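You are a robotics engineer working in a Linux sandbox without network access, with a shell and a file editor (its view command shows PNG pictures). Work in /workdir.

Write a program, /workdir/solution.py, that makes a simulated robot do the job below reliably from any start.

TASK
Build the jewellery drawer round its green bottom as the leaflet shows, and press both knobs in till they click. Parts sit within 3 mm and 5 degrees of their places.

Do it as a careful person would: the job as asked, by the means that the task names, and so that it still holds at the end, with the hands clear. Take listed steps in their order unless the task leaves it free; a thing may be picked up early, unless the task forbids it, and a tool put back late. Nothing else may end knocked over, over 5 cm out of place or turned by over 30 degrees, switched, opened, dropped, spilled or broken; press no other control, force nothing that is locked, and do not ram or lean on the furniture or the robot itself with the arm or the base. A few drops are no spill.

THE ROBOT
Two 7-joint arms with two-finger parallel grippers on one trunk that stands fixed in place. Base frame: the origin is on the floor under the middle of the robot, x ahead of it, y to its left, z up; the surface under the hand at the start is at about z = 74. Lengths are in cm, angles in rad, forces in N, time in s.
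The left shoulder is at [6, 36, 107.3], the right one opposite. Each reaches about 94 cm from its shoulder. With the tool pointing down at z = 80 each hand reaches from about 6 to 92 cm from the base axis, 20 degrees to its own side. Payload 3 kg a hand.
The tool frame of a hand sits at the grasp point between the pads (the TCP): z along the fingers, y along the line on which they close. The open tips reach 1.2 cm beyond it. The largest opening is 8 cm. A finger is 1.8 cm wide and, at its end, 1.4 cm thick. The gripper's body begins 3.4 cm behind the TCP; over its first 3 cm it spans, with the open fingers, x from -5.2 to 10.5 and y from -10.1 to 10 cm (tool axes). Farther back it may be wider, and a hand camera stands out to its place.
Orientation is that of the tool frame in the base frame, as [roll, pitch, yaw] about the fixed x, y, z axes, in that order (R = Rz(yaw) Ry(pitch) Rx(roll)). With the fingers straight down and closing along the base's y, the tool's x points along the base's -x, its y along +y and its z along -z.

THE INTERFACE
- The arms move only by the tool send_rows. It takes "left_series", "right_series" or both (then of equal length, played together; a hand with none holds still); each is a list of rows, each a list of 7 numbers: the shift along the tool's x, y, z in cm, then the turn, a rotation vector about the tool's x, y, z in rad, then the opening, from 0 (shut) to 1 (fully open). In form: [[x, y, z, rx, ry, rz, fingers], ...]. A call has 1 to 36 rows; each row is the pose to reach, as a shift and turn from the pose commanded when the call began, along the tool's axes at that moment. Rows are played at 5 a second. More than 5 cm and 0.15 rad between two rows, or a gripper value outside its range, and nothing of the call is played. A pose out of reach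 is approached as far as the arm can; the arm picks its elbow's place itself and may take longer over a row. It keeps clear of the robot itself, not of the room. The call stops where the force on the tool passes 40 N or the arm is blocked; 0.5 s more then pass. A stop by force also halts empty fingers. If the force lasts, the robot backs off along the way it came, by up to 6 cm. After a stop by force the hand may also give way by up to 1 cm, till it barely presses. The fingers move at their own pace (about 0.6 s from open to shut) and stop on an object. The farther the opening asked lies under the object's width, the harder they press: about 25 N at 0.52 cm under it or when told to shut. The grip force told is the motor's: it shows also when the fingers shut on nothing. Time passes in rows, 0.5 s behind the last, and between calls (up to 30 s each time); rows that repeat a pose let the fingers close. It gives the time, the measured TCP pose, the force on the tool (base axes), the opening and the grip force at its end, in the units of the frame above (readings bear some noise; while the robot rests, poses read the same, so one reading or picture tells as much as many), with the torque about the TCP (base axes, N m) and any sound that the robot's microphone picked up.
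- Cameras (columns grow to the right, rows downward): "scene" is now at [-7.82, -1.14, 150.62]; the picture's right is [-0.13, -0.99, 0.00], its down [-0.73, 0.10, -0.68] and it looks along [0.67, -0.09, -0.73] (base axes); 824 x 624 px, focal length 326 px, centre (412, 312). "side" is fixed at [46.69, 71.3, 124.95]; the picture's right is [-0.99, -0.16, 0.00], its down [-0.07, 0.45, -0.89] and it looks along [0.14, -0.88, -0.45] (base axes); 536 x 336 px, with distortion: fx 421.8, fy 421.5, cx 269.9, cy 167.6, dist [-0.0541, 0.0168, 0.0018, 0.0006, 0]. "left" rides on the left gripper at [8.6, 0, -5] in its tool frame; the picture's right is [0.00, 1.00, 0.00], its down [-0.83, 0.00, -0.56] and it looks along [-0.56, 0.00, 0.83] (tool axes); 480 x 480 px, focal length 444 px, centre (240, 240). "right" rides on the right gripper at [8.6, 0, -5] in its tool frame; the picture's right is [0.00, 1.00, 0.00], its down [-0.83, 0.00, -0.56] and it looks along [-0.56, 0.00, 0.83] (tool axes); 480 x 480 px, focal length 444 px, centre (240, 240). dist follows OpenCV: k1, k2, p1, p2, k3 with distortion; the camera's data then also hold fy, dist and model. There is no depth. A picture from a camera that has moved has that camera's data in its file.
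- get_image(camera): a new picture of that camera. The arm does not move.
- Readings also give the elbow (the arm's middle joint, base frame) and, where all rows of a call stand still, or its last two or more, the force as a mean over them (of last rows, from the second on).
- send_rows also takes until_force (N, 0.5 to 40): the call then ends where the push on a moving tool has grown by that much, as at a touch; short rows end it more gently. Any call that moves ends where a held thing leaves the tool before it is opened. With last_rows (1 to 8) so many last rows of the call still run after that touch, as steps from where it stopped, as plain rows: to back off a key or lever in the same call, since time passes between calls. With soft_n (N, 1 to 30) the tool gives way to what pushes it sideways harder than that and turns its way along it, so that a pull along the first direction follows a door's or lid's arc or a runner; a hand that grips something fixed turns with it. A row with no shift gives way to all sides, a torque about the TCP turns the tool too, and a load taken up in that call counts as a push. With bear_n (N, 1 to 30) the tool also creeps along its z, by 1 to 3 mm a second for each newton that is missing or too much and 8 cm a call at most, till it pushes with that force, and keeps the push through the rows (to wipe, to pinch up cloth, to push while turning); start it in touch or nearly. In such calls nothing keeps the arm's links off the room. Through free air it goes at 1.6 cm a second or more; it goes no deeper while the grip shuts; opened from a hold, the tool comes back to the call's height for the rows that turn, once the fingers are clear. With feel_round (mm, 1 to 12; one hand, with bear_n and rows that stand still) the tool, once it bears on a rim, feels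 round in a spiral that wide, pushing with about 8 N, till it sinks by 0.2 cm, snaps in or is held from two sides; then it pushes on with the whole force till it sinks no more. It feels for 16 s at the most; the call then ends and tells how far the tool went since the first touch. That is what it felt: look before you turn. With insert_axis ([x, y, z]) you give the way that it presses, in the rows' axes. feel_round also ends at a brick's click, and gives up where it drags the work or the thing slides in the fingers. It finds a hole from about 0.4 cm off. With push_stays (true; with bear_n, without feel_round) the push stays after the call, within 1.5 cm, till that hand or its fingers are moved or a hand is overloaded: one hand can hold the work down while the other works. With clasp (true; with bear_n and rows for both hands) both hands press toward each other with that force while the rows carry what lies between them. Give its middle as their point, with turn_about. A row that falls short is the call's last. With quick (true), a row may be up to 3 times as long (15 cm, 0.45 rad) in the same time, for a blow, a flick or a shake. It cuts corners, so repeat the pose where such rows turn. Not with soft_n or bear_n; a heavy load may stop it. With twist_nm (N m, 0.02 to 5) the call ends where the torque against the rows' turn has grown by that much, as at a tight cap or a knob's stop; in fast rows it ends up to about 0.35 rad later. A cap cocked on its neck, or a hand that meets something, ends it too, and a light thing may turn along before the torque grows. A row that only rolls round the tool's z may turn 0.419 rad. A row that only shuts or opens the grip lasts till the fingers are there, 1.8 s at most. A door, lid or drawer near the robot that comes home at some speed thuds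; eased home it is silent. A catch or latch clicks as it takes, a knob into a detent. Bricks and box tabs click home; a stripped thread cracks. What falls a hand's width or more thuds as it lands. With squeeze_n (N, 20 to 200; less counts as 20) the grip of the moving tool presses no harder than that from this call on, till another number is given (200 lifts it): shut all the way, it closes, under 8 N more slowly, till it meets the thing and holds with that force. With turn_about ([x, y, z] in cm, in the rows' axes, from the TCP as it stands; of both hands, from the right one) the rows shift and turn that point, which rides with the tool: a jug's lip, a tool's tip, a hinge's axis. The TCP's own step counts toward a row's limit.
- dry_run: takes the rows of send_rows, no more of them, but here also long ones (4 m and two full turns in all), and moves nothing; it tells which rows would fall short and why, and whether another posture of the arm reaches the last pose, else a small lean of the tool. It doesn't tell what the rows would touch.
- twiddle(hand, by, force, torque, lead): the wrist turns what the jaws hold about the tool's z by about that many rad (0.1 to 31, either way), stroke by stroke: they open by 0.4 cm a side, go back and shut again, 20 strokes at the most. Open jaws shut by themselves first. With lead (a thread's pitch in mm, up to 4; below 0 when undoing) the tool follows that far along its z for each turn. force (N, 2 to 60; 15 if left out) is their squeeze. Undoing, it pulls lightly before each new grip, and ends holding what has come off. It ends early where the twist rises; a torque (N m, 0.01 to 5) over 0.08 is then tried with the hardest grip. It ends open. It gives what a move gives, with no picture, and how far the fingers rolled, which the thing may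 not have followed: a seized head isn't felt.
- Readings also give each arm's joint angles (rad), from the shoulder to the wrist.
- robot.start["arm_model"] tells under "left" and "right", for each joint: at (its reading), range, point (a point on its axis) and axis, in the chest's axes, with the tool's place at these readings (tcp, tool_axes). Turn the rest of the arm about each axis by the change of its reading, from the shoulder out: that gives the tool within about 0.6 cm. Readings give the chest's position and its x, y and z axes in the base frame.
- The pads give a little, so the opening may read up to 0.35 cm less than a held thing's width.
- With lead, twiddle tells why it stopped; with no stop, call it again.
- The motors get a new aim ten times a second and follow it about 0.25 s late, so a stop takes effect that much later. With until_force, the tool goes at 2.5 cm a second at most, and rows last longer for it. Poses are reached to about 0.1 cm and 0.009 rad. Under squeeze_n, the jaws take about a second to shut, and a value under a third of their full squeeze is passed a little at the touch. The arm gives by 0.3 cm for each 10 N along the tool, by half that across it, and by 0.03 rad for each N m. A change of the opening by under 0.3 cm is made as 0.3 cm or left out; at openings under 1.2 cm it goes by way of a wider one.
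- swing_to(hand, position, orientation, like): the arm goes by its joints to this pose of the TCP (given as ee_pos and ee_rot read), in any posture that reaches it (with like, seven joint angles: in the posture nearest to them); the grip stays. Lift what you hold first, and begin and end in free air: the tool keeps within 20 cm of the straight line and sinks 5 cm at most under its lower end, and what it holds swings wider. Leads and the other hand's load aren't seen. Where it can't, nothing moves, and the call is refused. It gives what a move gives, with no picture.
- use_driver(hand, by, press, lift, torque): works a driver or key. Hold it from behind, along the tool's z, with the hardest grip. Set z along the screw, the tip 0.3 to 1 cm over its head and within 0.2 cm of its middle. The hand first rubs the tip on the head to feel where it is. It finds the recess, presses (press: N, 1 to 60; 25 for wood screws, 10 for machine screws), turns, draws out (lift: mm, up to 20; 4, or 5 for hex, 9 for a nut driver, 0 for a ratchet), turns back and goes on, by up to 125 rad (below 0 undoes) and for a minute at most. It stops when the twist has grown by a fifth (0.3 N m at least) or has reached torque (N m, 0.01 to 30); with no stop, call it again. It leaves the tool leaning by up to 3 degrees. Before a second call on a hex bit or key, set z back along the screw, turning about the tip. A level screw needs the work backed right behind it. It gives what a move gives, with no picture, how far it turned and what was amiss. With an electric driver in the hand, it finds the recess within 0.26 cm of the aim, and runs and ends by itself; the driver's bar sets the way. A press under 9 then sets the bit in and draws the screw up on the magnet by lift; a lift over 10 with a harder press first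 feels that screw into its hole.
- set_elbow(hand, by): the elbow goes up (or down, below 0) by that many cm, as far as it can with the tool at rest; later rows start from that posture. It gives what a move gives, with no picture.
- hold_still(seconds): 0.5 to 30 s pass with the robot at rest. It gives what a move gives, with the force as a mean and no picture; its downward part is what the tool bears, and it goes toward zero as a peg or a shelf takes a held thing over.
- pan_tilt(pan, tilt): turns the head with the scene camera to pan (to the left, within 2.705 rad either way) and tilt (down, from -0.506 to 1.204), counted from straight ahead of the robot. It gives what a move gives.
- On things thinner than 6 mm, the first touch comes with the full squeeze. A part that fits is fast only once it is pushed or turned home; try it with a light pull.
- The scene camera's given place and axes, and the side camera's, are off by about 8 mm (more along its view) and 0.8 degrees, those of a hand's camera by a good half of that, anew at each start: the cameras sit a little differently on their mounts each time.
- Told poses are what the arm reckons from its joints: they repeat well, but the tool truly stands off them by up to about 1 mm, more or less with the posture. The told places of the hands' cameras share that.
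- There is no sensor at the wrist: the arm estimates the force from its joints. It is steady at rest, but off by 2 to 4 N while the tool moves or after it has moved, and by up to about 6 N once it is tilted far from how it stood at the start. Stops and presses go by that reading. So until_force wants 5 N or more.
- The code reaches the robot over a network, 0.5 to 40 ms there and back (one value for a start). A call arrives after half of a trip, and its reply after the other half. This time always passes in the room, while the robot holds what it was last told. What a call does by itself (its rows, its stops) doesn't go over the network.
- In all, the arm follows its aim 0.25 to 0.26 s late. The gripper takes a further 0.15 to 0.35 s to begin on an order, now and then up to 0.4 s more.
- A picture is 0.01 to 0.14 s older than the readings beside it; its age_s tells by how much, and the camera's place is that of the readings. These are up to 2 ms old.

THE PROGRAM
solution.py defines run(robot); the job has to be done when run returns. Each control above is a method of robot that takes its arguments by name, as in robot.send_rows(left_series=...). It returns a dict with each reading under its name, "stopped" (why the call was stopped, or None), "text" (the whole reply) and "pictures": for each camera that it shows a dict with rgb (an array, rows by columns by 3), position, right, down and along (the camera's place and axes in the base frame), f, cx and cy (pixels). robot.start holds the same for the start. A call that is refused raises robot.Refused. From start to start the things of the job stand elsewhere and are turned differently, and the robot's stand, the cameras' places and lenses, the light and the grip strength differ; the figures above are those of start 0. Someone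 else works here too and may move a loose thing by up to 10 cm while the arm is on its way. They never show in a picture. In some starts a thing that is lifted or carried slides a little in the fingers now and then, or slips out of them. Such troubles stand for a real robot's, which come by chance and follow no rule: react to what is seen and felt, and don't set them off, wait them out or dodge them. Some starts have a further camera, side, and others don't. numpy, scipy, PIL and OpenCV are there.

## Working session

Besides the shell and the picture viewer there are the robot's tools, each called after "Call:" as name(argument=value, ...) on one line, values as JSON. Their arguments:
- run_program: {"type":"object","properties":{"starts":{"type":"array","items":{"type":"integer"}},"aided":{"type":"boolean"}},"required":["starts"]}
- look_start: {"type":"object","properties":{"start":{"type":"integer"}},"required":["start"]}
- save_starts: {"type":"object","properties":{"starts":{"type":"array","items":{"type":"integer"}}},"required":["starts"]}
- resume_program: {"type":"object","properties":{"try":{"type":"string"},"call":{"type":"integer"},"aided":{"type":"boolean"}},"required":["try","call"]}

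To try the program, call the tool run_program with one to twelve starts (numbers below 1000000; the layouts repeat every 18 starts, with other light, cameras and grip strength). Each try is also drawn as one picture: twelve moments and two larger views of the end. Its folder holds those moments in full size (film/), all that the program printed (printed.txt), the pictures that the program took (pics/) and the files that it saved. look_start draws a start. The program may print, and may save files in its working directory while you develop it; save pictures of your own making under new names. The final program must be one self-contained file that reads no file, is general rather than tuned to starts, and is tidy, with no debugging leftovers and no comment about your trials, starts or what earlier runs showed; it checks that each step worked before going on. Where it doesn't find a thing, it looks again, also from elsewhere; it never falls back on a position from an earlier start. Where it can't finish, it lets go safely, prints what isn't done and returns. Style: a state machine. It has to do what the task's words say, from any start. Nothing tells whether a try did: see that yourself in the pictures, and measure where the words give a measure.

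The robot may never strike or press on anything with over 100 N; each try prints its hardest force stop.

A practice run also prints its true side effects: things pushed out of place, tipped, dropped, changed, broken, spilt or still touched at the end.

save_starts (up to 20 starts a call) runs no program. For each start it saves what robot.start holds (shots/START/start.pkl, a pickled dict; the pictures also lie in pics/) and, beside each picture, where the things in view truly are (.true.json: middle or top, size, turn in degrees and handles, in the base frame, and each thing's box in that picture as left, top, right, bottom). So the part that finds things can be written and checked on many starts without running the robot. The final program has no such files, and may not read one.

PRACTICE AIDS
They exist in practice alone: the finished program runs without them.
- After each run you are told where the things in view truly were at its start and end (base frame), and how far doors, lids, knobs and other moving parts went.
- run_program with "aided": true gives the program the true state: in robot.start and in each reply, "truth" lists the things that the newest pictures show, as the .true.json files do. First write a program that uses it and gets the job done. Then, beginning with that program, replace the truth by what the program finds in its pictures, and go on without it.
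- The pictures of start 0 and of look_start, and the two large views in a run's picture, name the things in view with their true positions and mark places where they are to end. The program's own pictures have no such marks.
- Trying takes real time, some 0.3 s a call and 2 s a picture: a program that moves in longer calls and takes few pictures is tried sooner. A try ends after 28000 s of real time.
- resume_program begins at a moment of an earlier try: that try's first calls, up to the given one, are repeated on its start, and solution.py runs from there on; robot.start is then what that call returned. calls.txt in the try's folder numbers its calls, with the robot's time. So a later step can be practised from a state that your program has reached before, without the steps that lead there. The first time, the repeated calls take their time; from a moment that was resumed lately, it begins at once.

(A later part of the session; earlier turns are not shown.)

```bash
cd /workdir; cat dev/p3*.py dev/p4*.py
```

```text
# ------------------------------------------------------------------------------------------- arms

class Arm:
    """One arm with its gripper and its camera."""

    FLANGE, WRIST_OFFSET, SPAN = 20.68, 8.8, 71.9
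    ROLL_RANGE = 2.65

    def __init__(self, robot, name):
        self.robot, self.name = robot, name
        self.side = 1 if name == "left" else -1
        self.clicks = 0
        self.shoulder = np.array([6.0, 36.0 * self.side, 107.3])
        self.read(robot.start)
        self.aim = self.pose
        self.opening = min(self.gap, 8.0)
        self.mount = inverse(self.pose) @ told_pose(robot.start["pictures"][name])
        self.correction = np.eye(4)
        self.mat = np.log([87, 116, 117])
        self.rest = shift(52, 50 * self.side, 106) @ DOWN

    def read(self, reply):
        self.reply = reply
        self.pose = pose_of(reply[self.name + "_ee_pos"], Rotation.from_euler(
            "xyz", reply[self.name + "_ee_rot"]).as_rotvec())
        self.gap = reply[self.name + "_finger_gap"]
        self.clicks += bool(re.search("heard:.*(snap|click)", reply["text"]))
        self.force = np.array(reply[self.name + "_ft_force"])
        self.joints = np.array(reply[self.name + "_joint angles"])

    def look(self):
        picture = self.robot.get_image(camera=self.name)["pictures"][self.name]
        return View(picture, self)

    def aiming(self, target, distance, yaw=0.0, slant=0.0):
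        """The tool pose at which the camera looks at a point, slanting ahead from straight down."""
        camera = (pose_of(target) @ spin(Z, yaw) @ spin(Y, np.pi - slant) @ spin(Z, np.pi / 2)
                  @ shift(z=-distance))
        return camera @ inverse(self.mount)

    def bearings(self, pose):
        """The tool's turn about the vertical, unwound to suit the wrist; its lean; the wrist's roll."""
        rotation = Rotation.from_matrix((pose @ DOWN)[:3, :3])
        _, _, z, w = rotation.as_quat()
        wrist = carry(pose, [0, 0, -self.FLANGE]) - self.shoulder
        middle = np.arctan2(wrist[1], wrist[0]) - self.side * np.pi / 4
        roll = wrap(2 * np.arctan2(z, w) - middle)
        lean = (Rotation.from_rotvec(-(middle + roll) * Z) * rotation).as_rotvec()
        return middle + roll, lean, roll

    def slack(self, pose):
        """How far within the arm's reach a pose lies; below zero it is out of reach."""
        wrist = carry(inverse(pose), self.shoulder) + [0, 0, self.FLANGE]
        stretch = np.hypot(norm(wrist[:2]) - self.WRIST_OFFSET, wrist[2])
        roll = self.bearings(pose)[2]
        return min(self.SPAN - 1.2 - stretch, stretch - 26, 20 * (self.ROLL_RANGE - abs(roll)))

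    def between(self, start, goal, stride=4.0, turn=0.12):
        """Evenly spaced poses after start up to goal."""
        (yaw0, lean0, _), (yaw1, lean1, _) = self.bearings(start), self.bearings(goal)
        if apart(start, goal)[1] < 0.3:
            yaw1 = yaw0 + wrap(yaw1 - yaw0)
        way = goal[:3, 3] - start[:3, 3]
        angle = np.hypot(yaw1 - yaw0, norm(lean1 - lean0))
        count = int(np.ceil(max(norm(way) / stride, angle / turn, 1) - 1e-6))
        return [pose_of(start[:3, 3] + t * way, (yaw0 + t * (yaw1 - yaw0)) * Z)
                @ pose_of(turn=lean0 + t * (lean1 - lean0)) @ DOWN
                for t in np.arange(1, count + 1) / count]

    def play(self, poses, **options):
        """Runs through the poses; tells whether the arm got to the last without a stop."""
        for first in range(0, len(poses), 36):
            chunk = poses[first:first + 36]
            steps = [inverse(self.aim) @ pose for pose in chunk]
            rows = [[*step[:3, 3], *turn, self.opening / 8] for step, turn in zip(steps, unwound(steps))]
            self.read(self.robot.send_rows(**{self.name + "_series": np.array(rows).tolist()}, **options))
            self.aim = chunk[-1]
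            if self.reply["stopped"] or "out of reach" in self.reply["text"]:
                self.aim = self.pose
                return False
        return True

    def move(self, *goals, stride=4.0, dwell=1, **options):
        poses, start = [], self.aim
        for goal in goals:
            poses += self.between(start, goal, stride, min(0.12, 0.05 * stride + 0.01))
            start = goal
        return self.play(poses + [start] * dwell, **options)

    def go(self, *goals, **options):
        """A move through free air, which must not be cut short."""
        if not self.move(*goals, **options):
            raise Trouble(f"the {self.name} arm was stopped: {self.reply['stopped'] or 'out of reach'}")

    def feel(self, goal, force=7, stride=0.2):
        """A slow move that ends at a touch; tells whether there was one."""
        return not self.move(goal, stride=stride, until_force=force)

    def trim(self):
        """Lets the next move make up for half of the present error, other than in height."""
        error = self.pose @ inverse(self.aim)
        step = np.r_[(self.pose[:3, 3] - self.aim[:3, 3]) * [1, 1, 0], turn_of(error)]
        self.aim = nudged(self.aim, 0.55 * step, self.aim[:3, 3])

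    def settle(self, goal, points, within=0.045):
        """Goes to a pose and corrects till the points (tool frame) are level with their places."""
        self.go(goal, stride=0.6)
        for _ in range(4):
            if norm((carry(self.pose, points) - carry(goal, points))[:, :2]).max() < within:
                break
            self.trim()
            self.go(goal)

    def grip(self, opening, **options):
        self.opening = float(np.clip(opening, 0, 8))
        self.play([self.aim] * 6, **options)


def unwound(steps):
    """Rotation vectors of a series of poses, kept continuous past half a turn."""
    turns, last = [], np.zeros(3)
    for step in steps:
        turn = turn_of(step)
        last = min(turn, turn - 2 * np.pi * unit(turn), key=lambda option: norm(option - last))
        turns.append(last)
    return turns


def told_pose(picture):
    axes = np.array([picture["right"], picture["down"], picture["along"]]).T
    return pose_of(picture["position"], Rotation.from_matrix(axes).as_rotvec())

# ------------------------------------------------------------------------------------ the leaflet

@dataclass
class Step:
    """One part's place in the drawer: u runs along the face, v from front to back.

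    mates name the parts that guide it, each with a point (u, v) and the ways in which it guides.
    entry is the height over its seat at which the part first meets another, release the height at
    which the fingers have to let go, dodge a shift that keeps it off a wall on the way in.
    """
    name: str
    kind: str
    place: tuple
    mates: list
    entry: float
    release: float = 0.0
    dodge: tuple = (0, 0)
    hold: int = 0
    press: float = 0.0
    proud: float = 0.0


def leaflet_steps():
    sides = (("left", -1), ("right", 1))

    def walls(u, v, left, right, front, back):
        return ([(name, u, v + d, "u") for name in (left, right) for d in (-2, 2)]
                + [(name, u + d, v, "v") for name in (front, back) for d in (-2, 2)])

    steps = [Step("face", "face", (0, -6.7, 0), [("bottom", u, -6, "uv") for u in (-9, 9)], 1.0, dodge=(0, -0.25))]
    for (name, s), guide in zip(sides, ("face", "left side")):
        mates = [("face", 9.8 * s, -6.3, "uv"), (guide, 9.8 * s, 6.4, "u"), ("bottom", 9.8 * s, 6.4, "u")]
        steps.append(Step(f"{name} side", f"{name} side", (9.8 * s, 0.7, 0), mates, 5.0, dodge=(0, 0.12)))
    steps += [Step("end", "end", (0, 6.4, 0), [(f"{n} side", 9.6 * s, 6.4, "uv") for n, s in sides], 5.0),
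              Step("long divider", "long divider", (0, 0, 0.5),
                   [(f"{n} side", 9.5 * s, 0, "uv") for n, s in sides], 4.5)]
    for name, s in sides:
        mates = [("face", 3.2 * s, -6, "uv"), ("end", 3.2 * s, 6, "uv"), ("long divider", 3.2 * s, 0, "u")]
        steps.append(Step(f"{name} divider", "short divider", (3.2 * s, 0, 0.5), mates, 4.5))
    for name, v, front, back, release, dodge, hold in (
            ("back roll", -1.25, "long divider", "long divider", 1.35, (0.2, 0), 0),
            ("middle roll", -3.1, "back roll", "face", 1.55, (0.2, 0), 0),
            ("front roll", -4.95, "face", "face", 2.45, (0.2, 0.2), 1)):
        mates = walls(-6.4, v, "left side", "left divider", front, back)
        steps.append(Step(name, "roll", (-6.4, v, 0.5), mates, 4.5, release, dodge, hold))
    steps.append(Step("pillow", "pillow", (6.4, -3.1, 0.5),
                      walls(6.4, -3.1, "right divider", "right side", "face", "long divider"), 4.5, 0.9, (-0.2, 0.2)))
    for name, s, wall in (("front", -1, "face"), ("back", 1, "end")):
        mates = walls(0, 3.1 * s, "left divider", "right divider", wall, "long divider")
        steps.append(Step(f"{name} cover", "cover", (0, 3.1 * s, 2.4), mates, 2.6, 0.38, (0, -0.2 * s)))
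    for name, s in (("front", -1), ("back", 1)):
        mates = [(f"{name} cover", u, 3.1 * s, "uv") for u in (-2, 2)]
        steps.append(Step(f"{name} knob", "knob", (0, 3.1 * s, 2.8), mates, 0.6, proud=0.2))
    for name, s in sides:
        mates = [("face", 5.8 * s + d, -7.3, "uv") for d in (-2, 2)]
        steps.append(Step(f"{name} pull", "pull", (5.8 * s, -8.0, 0.8), mates, 4.2, 1.2, (0, -0.1), press=20))
    return steps


STEPS = leaflet_steps()
PLACES = {"bottom": np.eye(4), **{step.name: shift(*step.place) for step in STEPS}}

STANDING, RACKED = shift(z=TABLE), shift(z=TABLE + 0.3)
LYING = shift(z=TABLE + 0.65) @ spin(Y, np.pi / 2 + 0.025) @ shift(z=-1.425)
KIT = [  # what looks alike, how many there are, how it rests
    (["leaflet"], 1, STANDING), (["bottom"], 1, STANDING), (["face"], 1, STANDING), (["end"], 1, RACKED),
    (["left side", "right side"], 2, RACKED), (["long divider"], 1, RACKED), (["short divider"], 2, RACKED),
    (["pillow"], 1, STANDING), (["roll"], 3, STANDING), (["cover"], 2, STANDING), (["stand"], 1, STANDING),
    (["pull"], 2, STANDING), (["knob"], 2, LYING)]
RACKS = [(["end"], 1.5), (["long divider"], 1.1), (["left side", "right side", "short divider"], 1.2)]
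LIKE_TURNED = {"long divider": 2, "short divider": 2, "roll": 2, "pillow": 2, "cover": 2, "knob": 8}

LEANS = (0, -0.15, 0.15, -0.3, 0.3, -0.45, 0.45, 0.6)
ALONG_X, ALONG_Y = np.pi / 2, 0.0
HOLDS = {  # where the fingertips go, the way they close, the width between them
    "face": [((0, 0, 3.2), ALONG_Y, 1.6)],
    "left side": [((0, -2.0, 3.2), ALONG_X, 1.0)],
    "right side": [((0, -2.0, 3.2), ALONG_X, 1.0)],
    "end": [((0, 0, 3.2), ALONG_Y, 1.0)],
    "long divider": [((0, 0, 1.15), ALONG_Y, 0.6)],
    "short divider": [((0, 1.6, 1.15), ALONG_X, 0.6)],
    "roll": [((0, 0, 1.35), ALONG_Y, 1.8), ((0, 0, 2.2), ALONG_X, 5.7)],
    "pillow": [((0, 0, 2.3), ALONG_X, 2.6), ((0, 0, 2.0), ALONG_Y, 4.9)],
    "cover": [((0, 0, 0.5), ALONG_X, 6.6), ((0, 0, 0.3), ALONG_Y, 5.5)],
    "knob": [((0, 0, 0.95), ALONG_Y, 1.3)],
    "pull": [((0, 0, 3.15), ALONG_Y, 2.0), ((0, -0.5, 2.8), ALONG_X, 1.6)],
}


# --------------------------------------------------------------------------------------- planning

@dataclass(eq=False)
class Grip:
    """The tool's pose in a thing's frame."""
    tool: np.ndarray
    width: float
    cost: float = 0.0
    opening: float = 8.0
    exact: bool = True


@dataclass
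class Seat:
    """Where a carried thing goes: a pose beside the anchors, which are looked at again on the way."""
    locate: callable
    anchors: list = field(default_factory=list)
    entry: float = 0.5
    release: float = 0.0
    dodge: tuple = (0, 0, 0)
    step: Step = None
    rests: np.ndarray = field(default_factory=lambda: np.eye(4))


@dataclass
class Move:
    thing: Thing
    arm: Arm
    grip: Grip
    seat: Seat


def upright(thing):
    return thing.pose[2, 2] > 0.95


def upright_grips(thing, holds=None, leans=LEANS):
    """Grips from above, straight or leaning about the line on which the fingers close."""
    options = HOLDS[thing.kind]
    turns = np.arange(8) * np.pi / 4 if thing.kind == "knob" else (0, np.pi)
    for index, turn, lean in itertools.product(holds or range(len(options)), turns, leans):
        tips, across, width = options[index]
        tool = (pose_of(tips + 0.6 * abs(np.sin(lean)) * Z) @ spin(Z, across + turn) @ spin(Y, lean)
                @ DOWN @ shift(z=-1.2))
        tail_hidden = thing.kind.endswith("side") and tool[1, 0] > 0
        yield Grip(tool, width, 4 * abs(lean) + index + 1.5 * tail_hidden)


def lying_grips(leans):
    """Grips across the head of a lying knob; a lean above zero lifts the camera's side."""
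    for lean in leans:
        turn = 0.0 if lean >= 0 else np.pi
        tool = spin(Z, turn) @ spin(Y, lean) @ DOWN
        tips = carry(tool, [(x, 0, z) for x in (-1, 1) for x, z in ((0.65 * x, 1.15), (0.9 * x, 0.85))])
        tool = shift(-0.825 - tips[:, 0].min(), 0, TABLE + 0.13 - tips[:, 2].min()) @ tool
        yield Grip(inverse(LYING) @ tool, 1.3, 4 * abs(lean) * (len(leans) > 2))


def rough_grips(thing):
    """All grips that will do for laying a thing aside, also such as meet it a little askew."""
    if upright(thing):
        grips = list(upright_grips(thing, leans=LEANS + (-0.6, 0.72, -0.72)))
    else:
        grips = list(lying_grips((0, -1e-3, 0.3, -0.3, 0.6)))
        grips += [Grip(shift(z=-0.56) @ grip.tool @ spin(Z, np.pi / 2), 1.87, 1.0) for grip in grips[:2]]
    small = thing.shape.size.max() < 10
    for grip, turn, tip in itertools.product(grips, (0, -0.25, 0.25, -0.5, 0.5) if small else (0,), (0, -0.1, 0.1)):
        tool = thing.pose @ grip.tool
        tool = nudged(tool, np.r_[0, 0, abs(tip) * (grip.width / 2 + 1.8), turn * Z + tip * tool[:3, 0]],
                      carry(tool, [0, 0, 1.2]))
        yield Grip(inverse(thing.pose) @ tool, grip.width, grip.cost + 16 * abs(turn) + 30 * abs(tip),
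                   exact=not (turn or tip))


def free_opening(thing, grip, scene):
    """The best opening with which the hand gets to a grip and up again, or None."""
    tool = thing.pose @ grip.tool
    way = [tool, tool @ shift(z=-2), tool @ shift(z=-4.5), tool @ shift(z=-9), shift(z=2.5) @ tool]
    for margin in (0.7, 0.45, 0.27) if grip.exact else (1.2, 0.7):
        opening = min(grip.width + 2 * margin, 8)
        if (all(hand_room(pose, opening, scene) >= 0 for pose in way)
                and hand_room(tool, opening - 0.3, [thing]) >= 0):
            return opening
    return None


def plan_move(thing, grips, seats, arms, scene):
    """The best way to take a thing to one of the seats, or None; the first arm is preferred."""
    scene = [other for other in scene if other is not thing]
    places = [(seat, shift(z=seat.release) @ seat.locate()) for seat in seats]
    options = []
    for arm, grip in itertools.product(arms, list(grips)):
        pick = thing.pose @ grip.tool
        first = min(arm.slack(pick), arm.slack(pick @ shift(z=-9)))
        for seat, place in places if first > 0 else ():
            second = arm.slack(place @ grip.tool)
            if second > 0:
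                swing = abs(arm.bearings(pick)[0] - arm.bearings(place @ grip.tool)[0])
                strain = 0.15 * max(3 - first, 0) + 0.2 * max(4 - second, 0)
                options.append((grip.cost + strain + 0.1 * swing + 0.2 * (arm is not arms[0]), arm, grip, seat, place))
    openings = {}
    for _, arm, grip, seat, place in sorted(options, key=lambda option: option[0]):
        if grip not in openings:
            openings[grip] = free_opening(thing, grip, scene)
        if openings[grip] and all(hand_room(shift(z=up) @ place @ grip.tool, grip.width, scene) >= -0.12
                                  for up in (0, 2)):
            return Move(thing, arm, replace(grip, opening=openings[grip]), seat)
    return None


def guided_pose(step, built):
    """The pose at which a part best meets its mates as they now stand."""
    frame = built["bottom"].pose
    rows, offsets = list(0.01 * np.eye(3)), [0.0] * 3
    for name, u, v, ways in step.mates:
        moved = carry(inverse(frame) @ drawer_frame(name, built[name], frame), [u, v, 0]) - [u, v, 0]
        for axis, row in enumerate(([1, 0, -v], [0, 1, u])):
            if "uv"[axis] in ways:
                rows.append(row)
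                offsets.append(moved[axis])
    du, dv, turn = np.linalg.lstsq(np.array(rows), np.array(offsets), rcond=None)[0]
    return level(frame) @ shift(du, dv) @ spin(Z, turn) @ PLACES[step.name]


def level(pose):
    return pose_of(pose[:3, 3], yaw_of(pose) * Z)


def drawer_frame(name, thing, near):
    """The drawer's frame as one built-in part has it, of the like ones the nearest to a given frame."""
    count = LIKE_TURNED.get(thing.kind, 1)
    turn = yaw_of(near) - yaw_of(thing.pose)
    turn = turn if thing.kind == "knob" else np.rint(turn * count / (2 * np.pi)) * 2 * np.pi / count
    return level(thing.pose @ spin(Z, turn)) @ inverse(PLACES[name])


DRAWER = Shape([box(10.3, (-6, 8), (0, 5)), box(11.3, (-7.5, -5.9), (0, 5)), box(6.6, (-9, -7), (0, 5))])
DRAWER_POINTS = wire(DRAWER.solids, 0.7)


def swept(start, goal):
    """Points along the rim of the bottom on its way from one pose to another."""
    turn, way = wrap(yaw_of(goal) - yaw_of(start)), goal[:3, 3] - start[:3, 3]
    skin = SHAPES["bottom"].skin
    return np.vstack([carry(nudged(start, t * np.r_[way, turn * Z], start[:3, 3]), skin[::2])
                      for t in np.linspace(0, 1, 3 + int(norm(way) / 3 + abs(turn) * 5))])


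def in_the_way(things, start, site):
    """The things that lie on the bottom, on its way to a site or where the drawer will stand."""
    way, drawer = swept(start, site), Thing("drawer", site, DRAWER)
    return [thing for thing in things if room(way, [thing]) < 0.3 * (apart(start, site)[0] > 0.01)
            or (thing.kind != "face" and room(carry(thing.pose, thing.shape.skin), [drawer]) < 0.8)
            or room(carry(thing.pose, thing.shape.skin), [Thing("bottom", shift(z=0.4) @ start)]) < 0]


def plan_site(bottom, loose, fixed, arms):
    """Where to build: near the bottom, in reach of both hands, with room for them all round."""
    leaflet = next(thing for thing in fixed if thing.kind == "leaflet")
    start = bottom.pose
    askew = wrap(-np.pi / 2 - yaw_of(start))
    turns = {0.0, askew, *np.linspace(0, askew, 1 + int(abs(askew) / 0.2))}
    options = []
    for dx, dy, turn in itertools.product(np.arange(-14, 7), np.arange(-12, 16), turns):
        site = nudged(start, np.r_[dx, dy, 0, turn * Z], start[:3, 3])
        cost = (np.hypot(dx, dy) + 8 * abs(turn)) * 0.3 + 1.5 * bool(dx or dy or turn)
        cost += 12 * max(abs(askew - turn) - 0.3, 0)
        for arm in arms:
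            far = norm(carry(site, [(u, v, 0) for u in (-8, 8) for v in (-3, 2)])[:, :2] - arm.shoulder[:2]).max()
            cost += 0.4 * max(far - 76, 0) + 0.8 * max(far - 80, 0)
        options.append((cost, site))
    best, least = None, np.inf
    for cost, site in sorted(options, key=lambda option: option[0]):
        if cost > least:
            break
        hands = [site @ shift(0, 6.4, 4.4) @ DOWN] + [site @ shift(u, -1, 4.4) @ spin(Z, ALONG_X) @ DOWN for u in (-9.8, 9.8)]
        if (room(carry(site, DRAWER_POINTS), fixed) > 1.2 and min(hand_room(hand, 2, [leaflet]) for hand in hands) > 1.2
                and room(swept(start, site), fixed) > -0.01):
            cost += sum(6 if thing.kind == "face" else 2.5 for thing in in_the_way(loose, start, site))
            if cost < least:
                best, least = site, cost
    if best is None:
        raise Trouble("there is no room to build the drawer")
    return best


def plan_route(arm, goal, scene, load=None):
    """Waypoints to a goal: up, over everything and down. load are points in the tool frame."""
    start = arm.aim
    hang = max(1.5, *(-carry(pose, load)[:, 2].min() + pose[2, 3] for pose in (start, goal))) if load is not None else 3.0
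    best, most = None, -np.inf
    for extra, back in ((0, 0), (0, 6), (5, 0), (5, 12), (14, 8), (24, 0)):
        height = TABLE + 6.8 + hang + extra
        ends = [shift(z=max(height - pose[2, 3], 0)) @ pose for pose in (start, goal)]
        route = [ends[0], *[shift(x=-back) @ end for end in ends if back], ends[1], goal]
        poses = [pose for a, b in zip(route[:-2], route[1:-1]) for pose in arm.between(a, b, 3, 0.2)]
        spare = min(min(hand_room(pose, arm.opening, scene), arm.slack(pose) + 1.8,
                        4 if load is None else room(carry(pose, load), scene)) for pose in poses)
        if spare > most:
            best, most = route, spare
        if spare > 0.8:
            break
    if most < -0.3:
        raise Trouble(f"the {arm.name} hand finds no free way")
    return best


def vantages(arm, target, distance, scene, count):
    """Poses from which the hand's camera sees a point steeply from above, well apart from each other."""
    heading = arm.bearings(arm.aim)[0]
    options = []
    for turn, slant in itertools.product(np.arange(-5, 6) * np.pi / 6, (0.05, 0.2, 0.35, 0.5, 0.65, 0.8)):
        pose = arm.aiming(target, distance, heading + turn, slant)
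        if arm.slack(pose) > 1:
            options.append((slant + 0.2 * abs(arm.bearings(pose)[0] - heading), pose))
    chosen = []
    for _, pose in sorted(options, key=lambda option: option[0]):
        eyes = [(other @ arm.mount)[:3, 3] for other in chosen]
        if (len(chosen) < count and all(abs((pose @ arm.mount)[:2, 3] - eye[:2]).min() > 0.2 * distance for eye in eyes)
                and hand_room(pose, 8, scene) > 1.5):
            chosen.append(pose)
    return chosen
```

```bash
cd /workdir; cat dev/p5*.py
```

```text
# ---------------------------------------------------------------------------------------- the job

class Job:
    """The state machine. Each state is a method that returns the next state."""

    TRIES = 7

    def __init__(self, robot):
        self.arms = [Arm(robot, "left"), Arm(robot, "right")]
        self.fixed, self.loose, self.built = [], [], {}
        self.mat = self.site = self.move = self.missing = None
        self.held = self.held_bias = None
        self.clicked = set()
        self.troubles = collections.Counter()
        self.given_up = set()

    @property
    def scene(self):
        return [*self.fixed, *self.loose, *self.built.values()]

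    @property
    def step(self):
        """The first step of the leaflet that is still to be done."""
        return next((step for step in STEPS if step.name not in self.built and step.name not in self.given_up), None)

    def others(self, thing):
        return [other for other in self.scene if other is not thing]

    def run(self):
        state = self.survey
        while state:
            try:
                state = state()
            except Trouble as trouble:
                state = self.recover(state, trouble)

    # -- getting about

    def use(self, arm):
        """Makes an arm the working one, with the other out of the way."""
        if arm is not self.arms[0]:
            self.park()
            self.arms.reverse()
        return arm

    def park(self):
        self.travel(self.arms[0].rest)

    def travel(self, goal, **options):
        arm, load, scene = self.arms[0], None, self.scene
        if self.held is not None:
            load, scene = carry(self.held, self.move.thing.shape.skin), self.others(self.move.thing)
        route = plan_route(arm, goal, scene, load)
        if apart(arm.aim, route[0])[0] > 0.1:
            arm.go(route[0], stride=1.5, dwell=0)
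        low = apart(route[-2], goal)[0] > 0.1
        arm.go(*route[1:-1], stride=3.0 if load is not None else 4.0, dwell=0 if low else 2, **options)
        if low:
            arm.go(goal, stride=1.2, dwell=2)

    def views_of(self, target, distance, count):
        """Pictures of a point from some sides, by the working arm if it gets there."""
        for arm in list(self.arms):
            poses = vantages(arm, target, distance, self.scene, count)
            if poses:
                self.use(arm).opening = 8.0
                views = []
                for pose in poses:
                    self.travel(pose)
                    views.append(arm.look())
                return views
        raise Trouble("no camera gets a view of the place")

    def overview(self):
        """Pictures of the whole table by both hands, from above everything that stands on it."""
        views = []
        for arm in self.arms:
            arm.opening = 8.0
            arm.go(shift(z=max(105 - arm.pose[2, 3], 0)) @ arm.aim, arm.rest)
        for arm in self.arms:
            for x, y, distance, yaw, slant in (
                    (45, 33, 39.5, 0, 0), (62, 33, 39.5, 0, 0.1), (82, 33, 42, 0, 0.42), (80, 10, 42.5, 0, 0.46),
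                    (62, 10, 40, 0, 0.15), (45, 10, 39.5, 0, 0), (56, 8, 41, -1.3, 0.2), (64, 5, 44, -2.4, 0.5),
                    (72, 15, 44, -0.6, 0.55), (66, 28, 42, 1.0, 0.3)):
                arm.go(arm.aiming((x, y * arm.side, TABLE), distance, yaw * arm.side, slant), dwell=2)
                views.append(arm.look())
            arm.go(arm.rest)
        return views

    # -- states: finding things

    def survey(self):
        views = self.overview()
        for arm in self.arms:
            own = [view for view in views if view.arm is arm]
            arm.mount = mean_pose([inverse(view.tool) @ view.told for view in own])
            calibrate(arm, own)
        self.take_stock(Finder(views))
        return self.make_room

    def take_stock(self, finder):
        found, racks = [], []
        for kinds, count, stance in KIT:
            left = list(kinds)
            for _ in range(count):
                thing, merit = finder.find(left, stance, found + racks)
                if merit < 0.2:
                    raise Trouble(f"a {left[0]} is not in sight")
                found.append(thing)
                if len(left) > 1:
                    left.remove(thing.kind)
            for members, height in RACKS:
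                if kinds[0] == members[-1]:
                    racks.append(rack_under([thing for thing in found if thing.kind in members], height))
        self.mat = finder.mat
        self.fixed = racks + [thing for thing in found if thing.kind in ("leaflet", "stand")]
        self.loose = [thing for thing in found if thing.kind in HOLDS]
        bottom = next(thing for thing in found if thing.kind == "bottom")
        if bottom.pose[0, 1] < 0:
            bottom.pose = bottom.pose @ spin(Z, np.pi)
        self.built = {"bottom": bottom}

    def search(self):
        """Looks for the missing thing round its last place, then all over the table."""
        thing = self.missing
        for wide in (False, True):
            views = self.overview() if wide else self.views_of([*thing.middle[:2], TABLE], 36, 3)
            finder = Finder(views, self.mat)
            matches = [finder.find([thing.kind], stance, self.others(thing)) for stance in stances(thing.kind)]
            match, merit = max(matches, key=lambda pair: pair[1])
            if merit > 0.28:
                if thing.kind == "bottom" and match.pose[0, 1] < 0:
                    match.pose = match.pose @ spin(Z, np.pi)
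                thing.pose, self.missing = match.pose, None
                print(f"found the {thing.kind} again")
                return self.plan if "face" in self.built else self.make_room
        raise Trouble(f"the {thing.kind} is not in sight")

    def track(self, thing, views, place, support=0.5):
        """Measures a resting thing anew; if it is not there, it is missing."""
        fit = Fit([thing], views, resting(place, min(2.5 * place / thing.shape.size.max(), 0.15), 0.08), self.scene)
        if fit.support < support or not has_colour(thing, views, self.scene):
            fit.undo()
            self.missing = thing
            raise Trouble(f"the {thing.kind} is not where it was")

    # -- states: the bottom

    def make_room(self):
        bottom = self.built["bottom"]
        self.site = plan_site(bottom, [thing for thing in self.loose if not racked(thing)], self.fixed, self.arms)
        for thing in in_the_way([thing for thing in self.loose if not racked(thing)], bottom.pose, self.site):
            self.move = self.plan_aside(thing, lambda moved: True)
            return self.pick
        return self.slide_bottom

    def slide_bottom(self):
        """Slides the bottom to the site under the fingertips: by its ends to turn it, else by its middle."""
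        bottom = self.built["bottom"]
        spread = 0.3
        for _ in range(10):
            self.track(bottom, self.views_of(bottom.middle, 30, 1), spread)
            distance, turn = apart(bottom.pose, self.site)[0], wrap(yaw_of(self.site) - yaw_of(bottom.pose))
            if distance < 0.7 and abs(turn) < 0.05:
                break
            spots = [(u, 0, 0.5) for u in ((-7, 7) if abs(turn) > 0.05 else (0,))]
            spot = max(spots, key=lambda p: abs((carry(self.site, p) - carry(bottom.pose, p)) @ bottom.pose[:3, 1]))
            start, way = carry(bottom.pose, spot), (carry(self.site, spot) - carry(bottom.pose, spot)) * [1, 1, 0]
            way *= min(1, (4 if spot[0] else 10) / norm(way))
            turn = way @ bottom.pose[:3, 1] / spot[0] / 2.2 if spot[0] else 0.0
            arm, tool = self.plan_touch(start, 3.0, way)
            self.use(arm).opening = 3.0
            self.travel(shift(z=1.2) @ tool)
            if not arm.feel(shift(z=-0.6) @ tool, 6):
                raise Trouble("the fingers did not meet the bottom")
            arm.move(shift(z=-0.35) @ arm.aim, stride=0.2)
            arm.move(nudged(arm.aim, np.r_[way, turn * Z], arm.aim[:3, 3]), stride=0.4)
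            arm.go(shift(z=1.5) @ arm.aim, stride=0.4)
            bottom.pose = nudged(bottom.pose, np.r_[way, turn * Z], start)
            spread = 0.7
        self.site = bottom.pose
        self.inspect()
        return self.plan

    def plan_touch(self, point, opening, way=(0, 0, 0), but=None):
        """An arm and a tool pose that put the fingertips on a point and take them some way on."""
        options = []
        for arm, turn, lean in itertools.product(self.arms, np.arange(-6, 6) * np.pi / 6, (0, -0.2, -0.4)):
            yaw = yaw_of(self.built["bottom"].pose) + turn
            tool = pose_of(point + 0.65 * abs(lean) * Z) @ spin(Z, yaw) @ spin(Y, lean) @ DOWN @ shift(z=-1.2)
            if min(arm.slack(tool), arm.slack(pose_of(way) @ tool)) > 0.5:
                swing = abs(arm.bearings(tool)[0] - arm.bearings(arm.aim)[0])
                options.append((0.2 * swing + 8 * abs(lean) + (arm is not self.arms[0]), arm, tool))
        scene = self.others(but)
        for _, arm, tool in sorted(options, key=lambda option: option[0]):
            if all(hand_room(pose_of(np.multiply(way, t) + 0.2 * Z) @ tool, opening, scene) >= 0 for t in (0, 0.5, 1)):
                return arm, tool
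        raise Trouble("the fingertips cannot get at the place")

    # -- states: one part after another

    def seats(self, step):
        count = LIKE_TURNED.get(step.kind, 1)
        dodge = self.built["bottom"].pose[:3, :2] @ step.dodge
        return [Seat(lambda turn=turn: guided_pose(step, self.built) @ spin(Z, turn), list(self.built.values()),
                     step.entry, step.release, dodge, step) for turn in np.arange(count) * 2 * np.pi / count]

    def stand_seats(self, lean):
        """The holes of the stand, for a knob that comes leaning toward the upright hand."""
        stand = next(thing for thing in self.fixed if thing.kind == "stand")
        seats = []
        for x, turn in itertools.product((-2.5, 2.5), np.arange(12) * np.pi / 6):
            hole = shift(x, 0, 0.55) @ spin(Z, turn)
            askew = shift(z=0.45) @ spin(Y, lean) @ shift(z=-0.45)
            if room(carry(stand.pose @ hole, [[0, 0, 1.4]]), self.loose) > 1:
                seats.append(Seat(lambda pose=hole @ askew: stand.pose @ pose, [stand], 0.7, 0.28, rests=inverse(askew)))
        return seats

    def plan_onward(self, thing, step):
        """The move that takes a thing into the drawer, or a lying knob into the stand, or None."""
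        scene = self.others(thing)
        if upright(thing):
            return plan_move(thing, upright_grips(thing, [step.hold]), self.seats(step), self.arms, scene)
        for leans, askew in (((0.85, 0.75), 0.1), ((-0.5,), 0.12), ((0.65, -0.4), 0.22)):
            move = plan_move(thing, lying_grips(leans), self.stand_seats(askew), self.arms, scene)
            if move:
                return move
        return None

    def plan_aside(self, thing, suits):
        """The move that lays a thing on a free spot that suits."""
        scene = self.others(thing)
        grips = (grip for grip in sorted(rough_grips(thing), key=lambda grip: grip.cost)
                 if max(arm.slack(thing.pose @ grip.tool) for arm in self.arms) > 0 and free_opening(thing, grip, scene))
        grips = list(itertools.islice(grips, 8))
        if not grips:
            raise Trouble(f"the fingers cannot get at the {thing.kind}")
        drawer = [Thing("drawer", pose, DRAWER) for pose in (self.site, self.built["bottom"].pose)]
        flat = shift(z=TABLE - carry(thing.pose, thing.shape.corners)[:, 2].min()) @ thing.pose
        spots = np.mgrid[36:84:2.0, -48:48:2.0, TABLE:TABLE + 1].reshape(3, -1).T
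        spots = spots[(self.mat.distance(spots) < -3.5) & np.all([other.distance(spots + 0.3 * Z) > 3 for other in scene + drawer], axis=0)]
        elbow_room = np.array([min(7, room(spot[None] + 0.3 * Z, scene + drawer)) for spot in spots])
        nearest = np.min([norm(spots[:, :2] - arm.shoulder[:2]) for arm in self.arms], axis=0)
        order = 0.15 * norm(spots - thing.middle) - elbow_room + 0.5 * np.maximum(nearest - 64, 0)
        for spot, turn in itertools.product(spots[order.argsort()[:120:3]], np.array([0, 1, -1, 2, -2, 3, -3, 4]) * np.pi / 4):
            pose = nudged(flat, np.r_[(spot - thing.middle) * [1, 1, 0], turn * Z], thing.middle)
            skin = carry(pose, thing.shape.skin)
            if room(skin, scene + drawer) > 1.5 and self.mat.distance(skin).max() < -1:
                before, thing.pose = thing.pose, pose
                good = suits(thing)
                thing.pose = before
                move = good and plan_move(thing, grips, [Seat(lambda pose=pose: pose)], self.arms, scene)
                if move:
                    return move
        raise Trouble(f"there is no free spot for the {thing.kind}")

    def plan(self):
        step = self.step
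        if step is None:
            return self.finish
        things = sorted((thing for thing in self.loose if thing.kind == step.kind),
                        key=lambda thing: (not upright(thing), norm(thing.middle - self.site[:3, 3])))
        self.move = next(filter(None, (self.plan_onward(thing, step) for thing in things)), None)
        self.move = self.move or self.plan_aside(things[0], lambda moved: self.plan_onward(moved, step))
        return self.pick

    def pick(self):
        thing, grip = self.move.thing, self.move.grip
        arm = self.use(self.move.arm)
        arm.opening = 8.0
        planned = thing.pose
        self.travel(thing.pose @ grip.tool @ shift(z=-9))
        views = [arm.look()]
        self.track(thing, views, 0.25)
        if norm(thing.pose[:3, 3] - planned[:3, 3]) > 0.5:
            return self.plan if "face" in self.built else self.make_room
        arm.opening = grip.opening
        arm.go(thing.pose @ grip.tool @ shift(z=-3.2), stride=1.2, dwell=3)
        self.track(thing, [views[0], arm.look()], 0.08)
        tool = thing.pose @ grip.tool
        arm.settle(tool @ shift(z=-2.2), np.zeros((1, 3)), 0.09)
        if arm.feel(tool, 8, 0.3) and apart(arm.pose, tool)[0] > 0.25:
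            arm.go(arm.aim @ shift(z=-3), stride=1)
            raise Trouble(f"the fingers met something on the way to the {thing.kind}")
        arm.grip(0, squeeze_n=25 if thing.shape.colour == "red" else 60)
        if not -0.4 < arm.gap - grip.width < 0.2:
            gap = arm.gap
            arm.grip(grip.opening)
            self.missing = thing
            raise Trouble(f"the fingers closed to {gap:.1f} cm, not on the {thing.kind}")
        self.gauge_grip(arm.look())
        arm.go(shift(z=1.2) @ arm.aim, stride=0.3, dwell=0)
        return self.place

    def gauge_grip(self, view):
        """Measures how a thing that still rests sits in the fingers."""
        thing, grip = self.move.thing, self.move.grip
        off = inverse(view.tool) @ thing.pose @ grip.tool
        thing.pose = view.tool @ pose_of(off[:3, 3] * [1, 0, 1], turn_of(off) * Y) @ inverse(grip.tool)
        Fit([thing], [view], freedom((0.08, 0.04, 0.05), (0.002, 0.003, 0.002), view.tool), self.scene)
        self.held = inverse(view.tool) @ thing.pose
        self.held_bias = np.eye(4)
        self.held_bias = inverse(self.held_now(view, self.scene)) @ self.held

    def held_now(self, view, scene):
        """The pose in the fingers as one picture has it."""
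        thing = self.move.thing
        fits = []
        for slide in (0.1, 0.45):
            probe = Thing(thing.kind, view.tool @ self.held)
            turn = min(slide * 1.5 / thing.shape.size.max() + 0.01, 0.2)
            spread = freedom((slide, 0.02, slide), (0.002, turn, 0.002), view.tool)
            fits.append(Fit([probe], [view], spread, [other for other in scene if other is not thing]))
        fit = max(fits, key=lambda fit: fit.support + 0.08 * (fit is fits[0]))
        return inverse(view.tool) @ fit.things[0].pose @ self.held_bias

    def sight_in(self, views):
        """Measures the held thing and the seat's anchors in the newest picture and those before."""
        thing, seat, view = self.move.thing, self.move.seat, views[-1]
        now = self.held_now(view, self.scene)
        corners = thing.shape.corners
        moves, ray = carry(now, corners) - carry(self.held, corners), unit(carry(now, corners) - view.arm.mount[:3, 3])
        slip = norm(moves - 0.6 * ray * (moves * ray).sum(1, keepdims=True)).max()
        if slip > 0.1 + 0.008 * thing.shape.size.max():
            print(f"the {thing.kind} has slid {slip:.2f} cm in the fingers")
            self.held = now
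        if seat.anchors:
            for seen in views:
                seen.load = Thing(thing.kind, seen.tool @ self.held)
            fit = Fit(seat.anchors, views, resting(0.12, 0.004, 0.07), self.others(thing))
            if fit.support < 0.35:
                fit.undo()
                raise Trouble("the place for the part is not where it was")

    def seat_tool(self, height, offset=(0, 0, 0)):
        """The tool's pose with the held thing at a height over its seat."""
        seat = self.move.seat
        low = max(seat.release + 0.1, seat.entry - 1.6) if seat.entry > 1 else 0.05
        dodge = np.multiply(seat.dodge, np.clip((height - low) / max(seat.entry - 0.4 - low, 0.1), 0, 1))
        return pose_of(height * Z + dodge + offset) @ seat.locate() @ inverse(self.held)

    def place(self):
        thing, seat, arm = self.move.thing, self.move.seat, self.move.arm
        arm.clicks = 0
        self.travel(self.seat_tool(seat.entry + 5))
        views = [arm.look()]
        self.sight_in(views)
        corners = carry(self.held, thing.shape.bounds.corners)
        reach = 0.07
        for u, v in ((0, 0), (0, 0), (1, 0), (-1, 0), (0, 1), (0, -1), (1, 1), (-1, -1), (1, -1), (-1, 1)):
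            offset = seat.locate()[:3, :2] @ [reach * u, reach * v] * [1, 1, 0]
            arm.go(self.seat_tool(seat.entry + 0.9, offset), stride=0.8, dwell=2)
            views = [views[0], arm.look()]
            self.sight_in(views)
            arm.settle(self.seat_tool(seat.entry + 0.4, offset), corners)
            height = self.lower(offset)
            print('height', height)
            if height < seat.release + 0.18 + (seat.step.proud if seat.step else 0):
                return self.snap_in if seat.step and thing.kind == "knob" else self.let_go
            print(f"the {thing.kind} stopped {height:.2f} cm over its seat")
            arm.go(shift(z=seat.entry + 0.6 - height) @ arm.aim, stride=0.4, dwell=0)
        raise Trouble(f"the {thing.kind} does not go in")

    def lower(self, offset):
        """Lowers the held thing till it is seated or stopped; gives its height over the seat."""
        seat, arm = self.move.seat, self.move.arm
        last = seat.release or -0.4
        heights = np.linspace(seat.entry + 0.4, last, 2 + int((seat.entry - last) / 0.9))
        for height in heights[1:]:
            arm.trim()
            if arm.feel(self.seat_tool(height, offset)):
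                break
        return arm.pose[2, 3] - self.seat_tool(0)[2, 3]

    def snap_in(self):
        """Presses the held knob in till it clicks."""
        arm = self.move.arm
        for force in (20, 30, 35):
            if not arm.clicks:
                arm.feel(shift(z=-1.6) @ arm.aim, force, 0.1)
        print('snap', arm.clicks, arm.pose[2, 3] - self.seat_tool(0)[2, 3])
        if arm.clicks:
            self.clicked.add(self.move.seat.step.name)
        return self.let_go

    def let_go(self):
        thing, seat, arm = self.move.thing, self.move.seat, self.move.arm
        thing.pose = seat.locate() @ seat.rests
        self.held = None
        arm.grip(self.move.grip.width + 0.5)
        arm.go(shift(z=max(2.5, TABLE + 6.6 - arm.aim[2, 3])) @ arm.aim, stride=0.6, dwell=0)
        if seat.step is None:
            return self.plan if "face" in self.built else self.make_room
        self.loose.remove(thing)
        self.built[seat.step.name] = thing
        if seat.step.press:
            self.press(seat.step)
        return self.check

    def press(self, step):
        """Presses a part home with the shut fingertips."""
        thing = self.built[step.name]
        top = carry(guided_pose(step, self.built), [0, 0, thing.shape.high[2]])
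        arm, tool = self.plan_touch(top, 0.0, but=thing)
        self.use(arm).grip(0, squeeze_n=20)
        self.travel(shift(z=step.release + 1.0) @ tool)
        arm.feel(shift(z=-0.6) @ tool, 6)
        arm.feel(shift(z=-1.5) @ tool, step.press, 0.1)
        print("press", step.name, arm.pose[2, 3] - tool[2, 3], arm.force, step.name in self.clicked)
        arm.go(shift(z=2) @ tool, stride=0.5, dwell=0)

    def inspect(self, newest=None):
        """Measures the drawer as a whole and then each of its parts; gives the views."""
        parts = list(self.built.values())
        views = self.views_of(self.built["bottom"].middle + 2 * Z, 27, 2)
        Fit([part for part in parts if part is not newest], views, resting(0.2, 0.012, 0.08), self.scene)
        for part in parts:
            if part is newest or "end" not in self.built:
                Fit([part], views, resting(0.12, 0.15 / part.shape.size.max(), 1e-4), self.scene)
        return views

    def check(self):
        step = self.move.seat.step
        thing = self.built[step.name]
        views = self.inspect(thing)
        frame = self.built["bottom"].pose
        off = inverse(frame @ PLACES[step.name]) @ drawer_frame(step.name, thing, frame) @ PLACES[step.name]
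        size = thing.shape.size.max()
        seated = Fit([Thing(thing.kind, thing.pose)], views, resting(0.01, 0.001, 1e-4), self.others(thing))
        free = Fit([Thing(thing.kind, thing.pose)], views, freedom((0.12, 0.12, 0.2), (0.1 / size, 0.1 / size, 0.2 / size)), self.others(thing))
        print(f"{step.name}: off {off[:3, 3].round(2)} turned {yaw_of(off):.3f} support {seated.support:.2f} free {free.support:.2f} dz {(free.spread @ free.amounts)[2]:.2f}")
        return self.plan

    # -- states: trouble and the end

    def recover(self, state, trouble):
        print(f"{state.__name__}: {trouble}")
        name = self.step.name if self.step else "end"
        self.troubles[name] += 1
        if self.troubles[name] > self.TRIES or state == self.finish:
            return None
        if self.held is not None:
            arm, thing = self.move.arm, self.move.thing
            if arm.gap > self.move.grip.width - 0.45:
                return None
            thing.pose = shift(z=TABLE - thing.pose[2, 3]) @ thing.pose
            thing.pose[:2, 3] = arm.pose[:2, 3]
            self.held, self.missing = None, thing
        if not self.built:
            return self.survey
        if self.missing:
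            return self.search
        return self.plan if "face" in self.built else self.make_room

    def finish(self):
        self.park()
        return None


def mean_pose(poses):
    poses = np.array(poses)
    return pose_of(poses[:, :3, 3].mean(0), Rotation.from_matrix(poses[:, :3, :3]).mean().as_rotvec())


def rack_under(things, height):
    """The rack in which some things stand side by side."""
    frame = level(things[0].pose)
    frame[2, 3] = TABLE
    corners = np.vstack([carry(inverse(frame) @ thing.pose, thing.shape.corners) for thing in things])
    (x0, y0, _), (x1, y1, _) = corners.min(0) - 0.9, corners.max(0) + 0.9
    return Thing("rack", frame, Shape([box((x0, x1), (y0, y1), (0, height))]))


def racked(thing):
    return any(thing.kind in members for members, _ in RACKS)


def stances(kind):
    if kind == "knob":
        return [LYING]
    return [STANDING, RACKED] if any(kind in members for members, _ in RACKS) else [STANDING]


def has_colour(thing, views, scene):
    return True


def run(robot):
    Job(robot).run()
```

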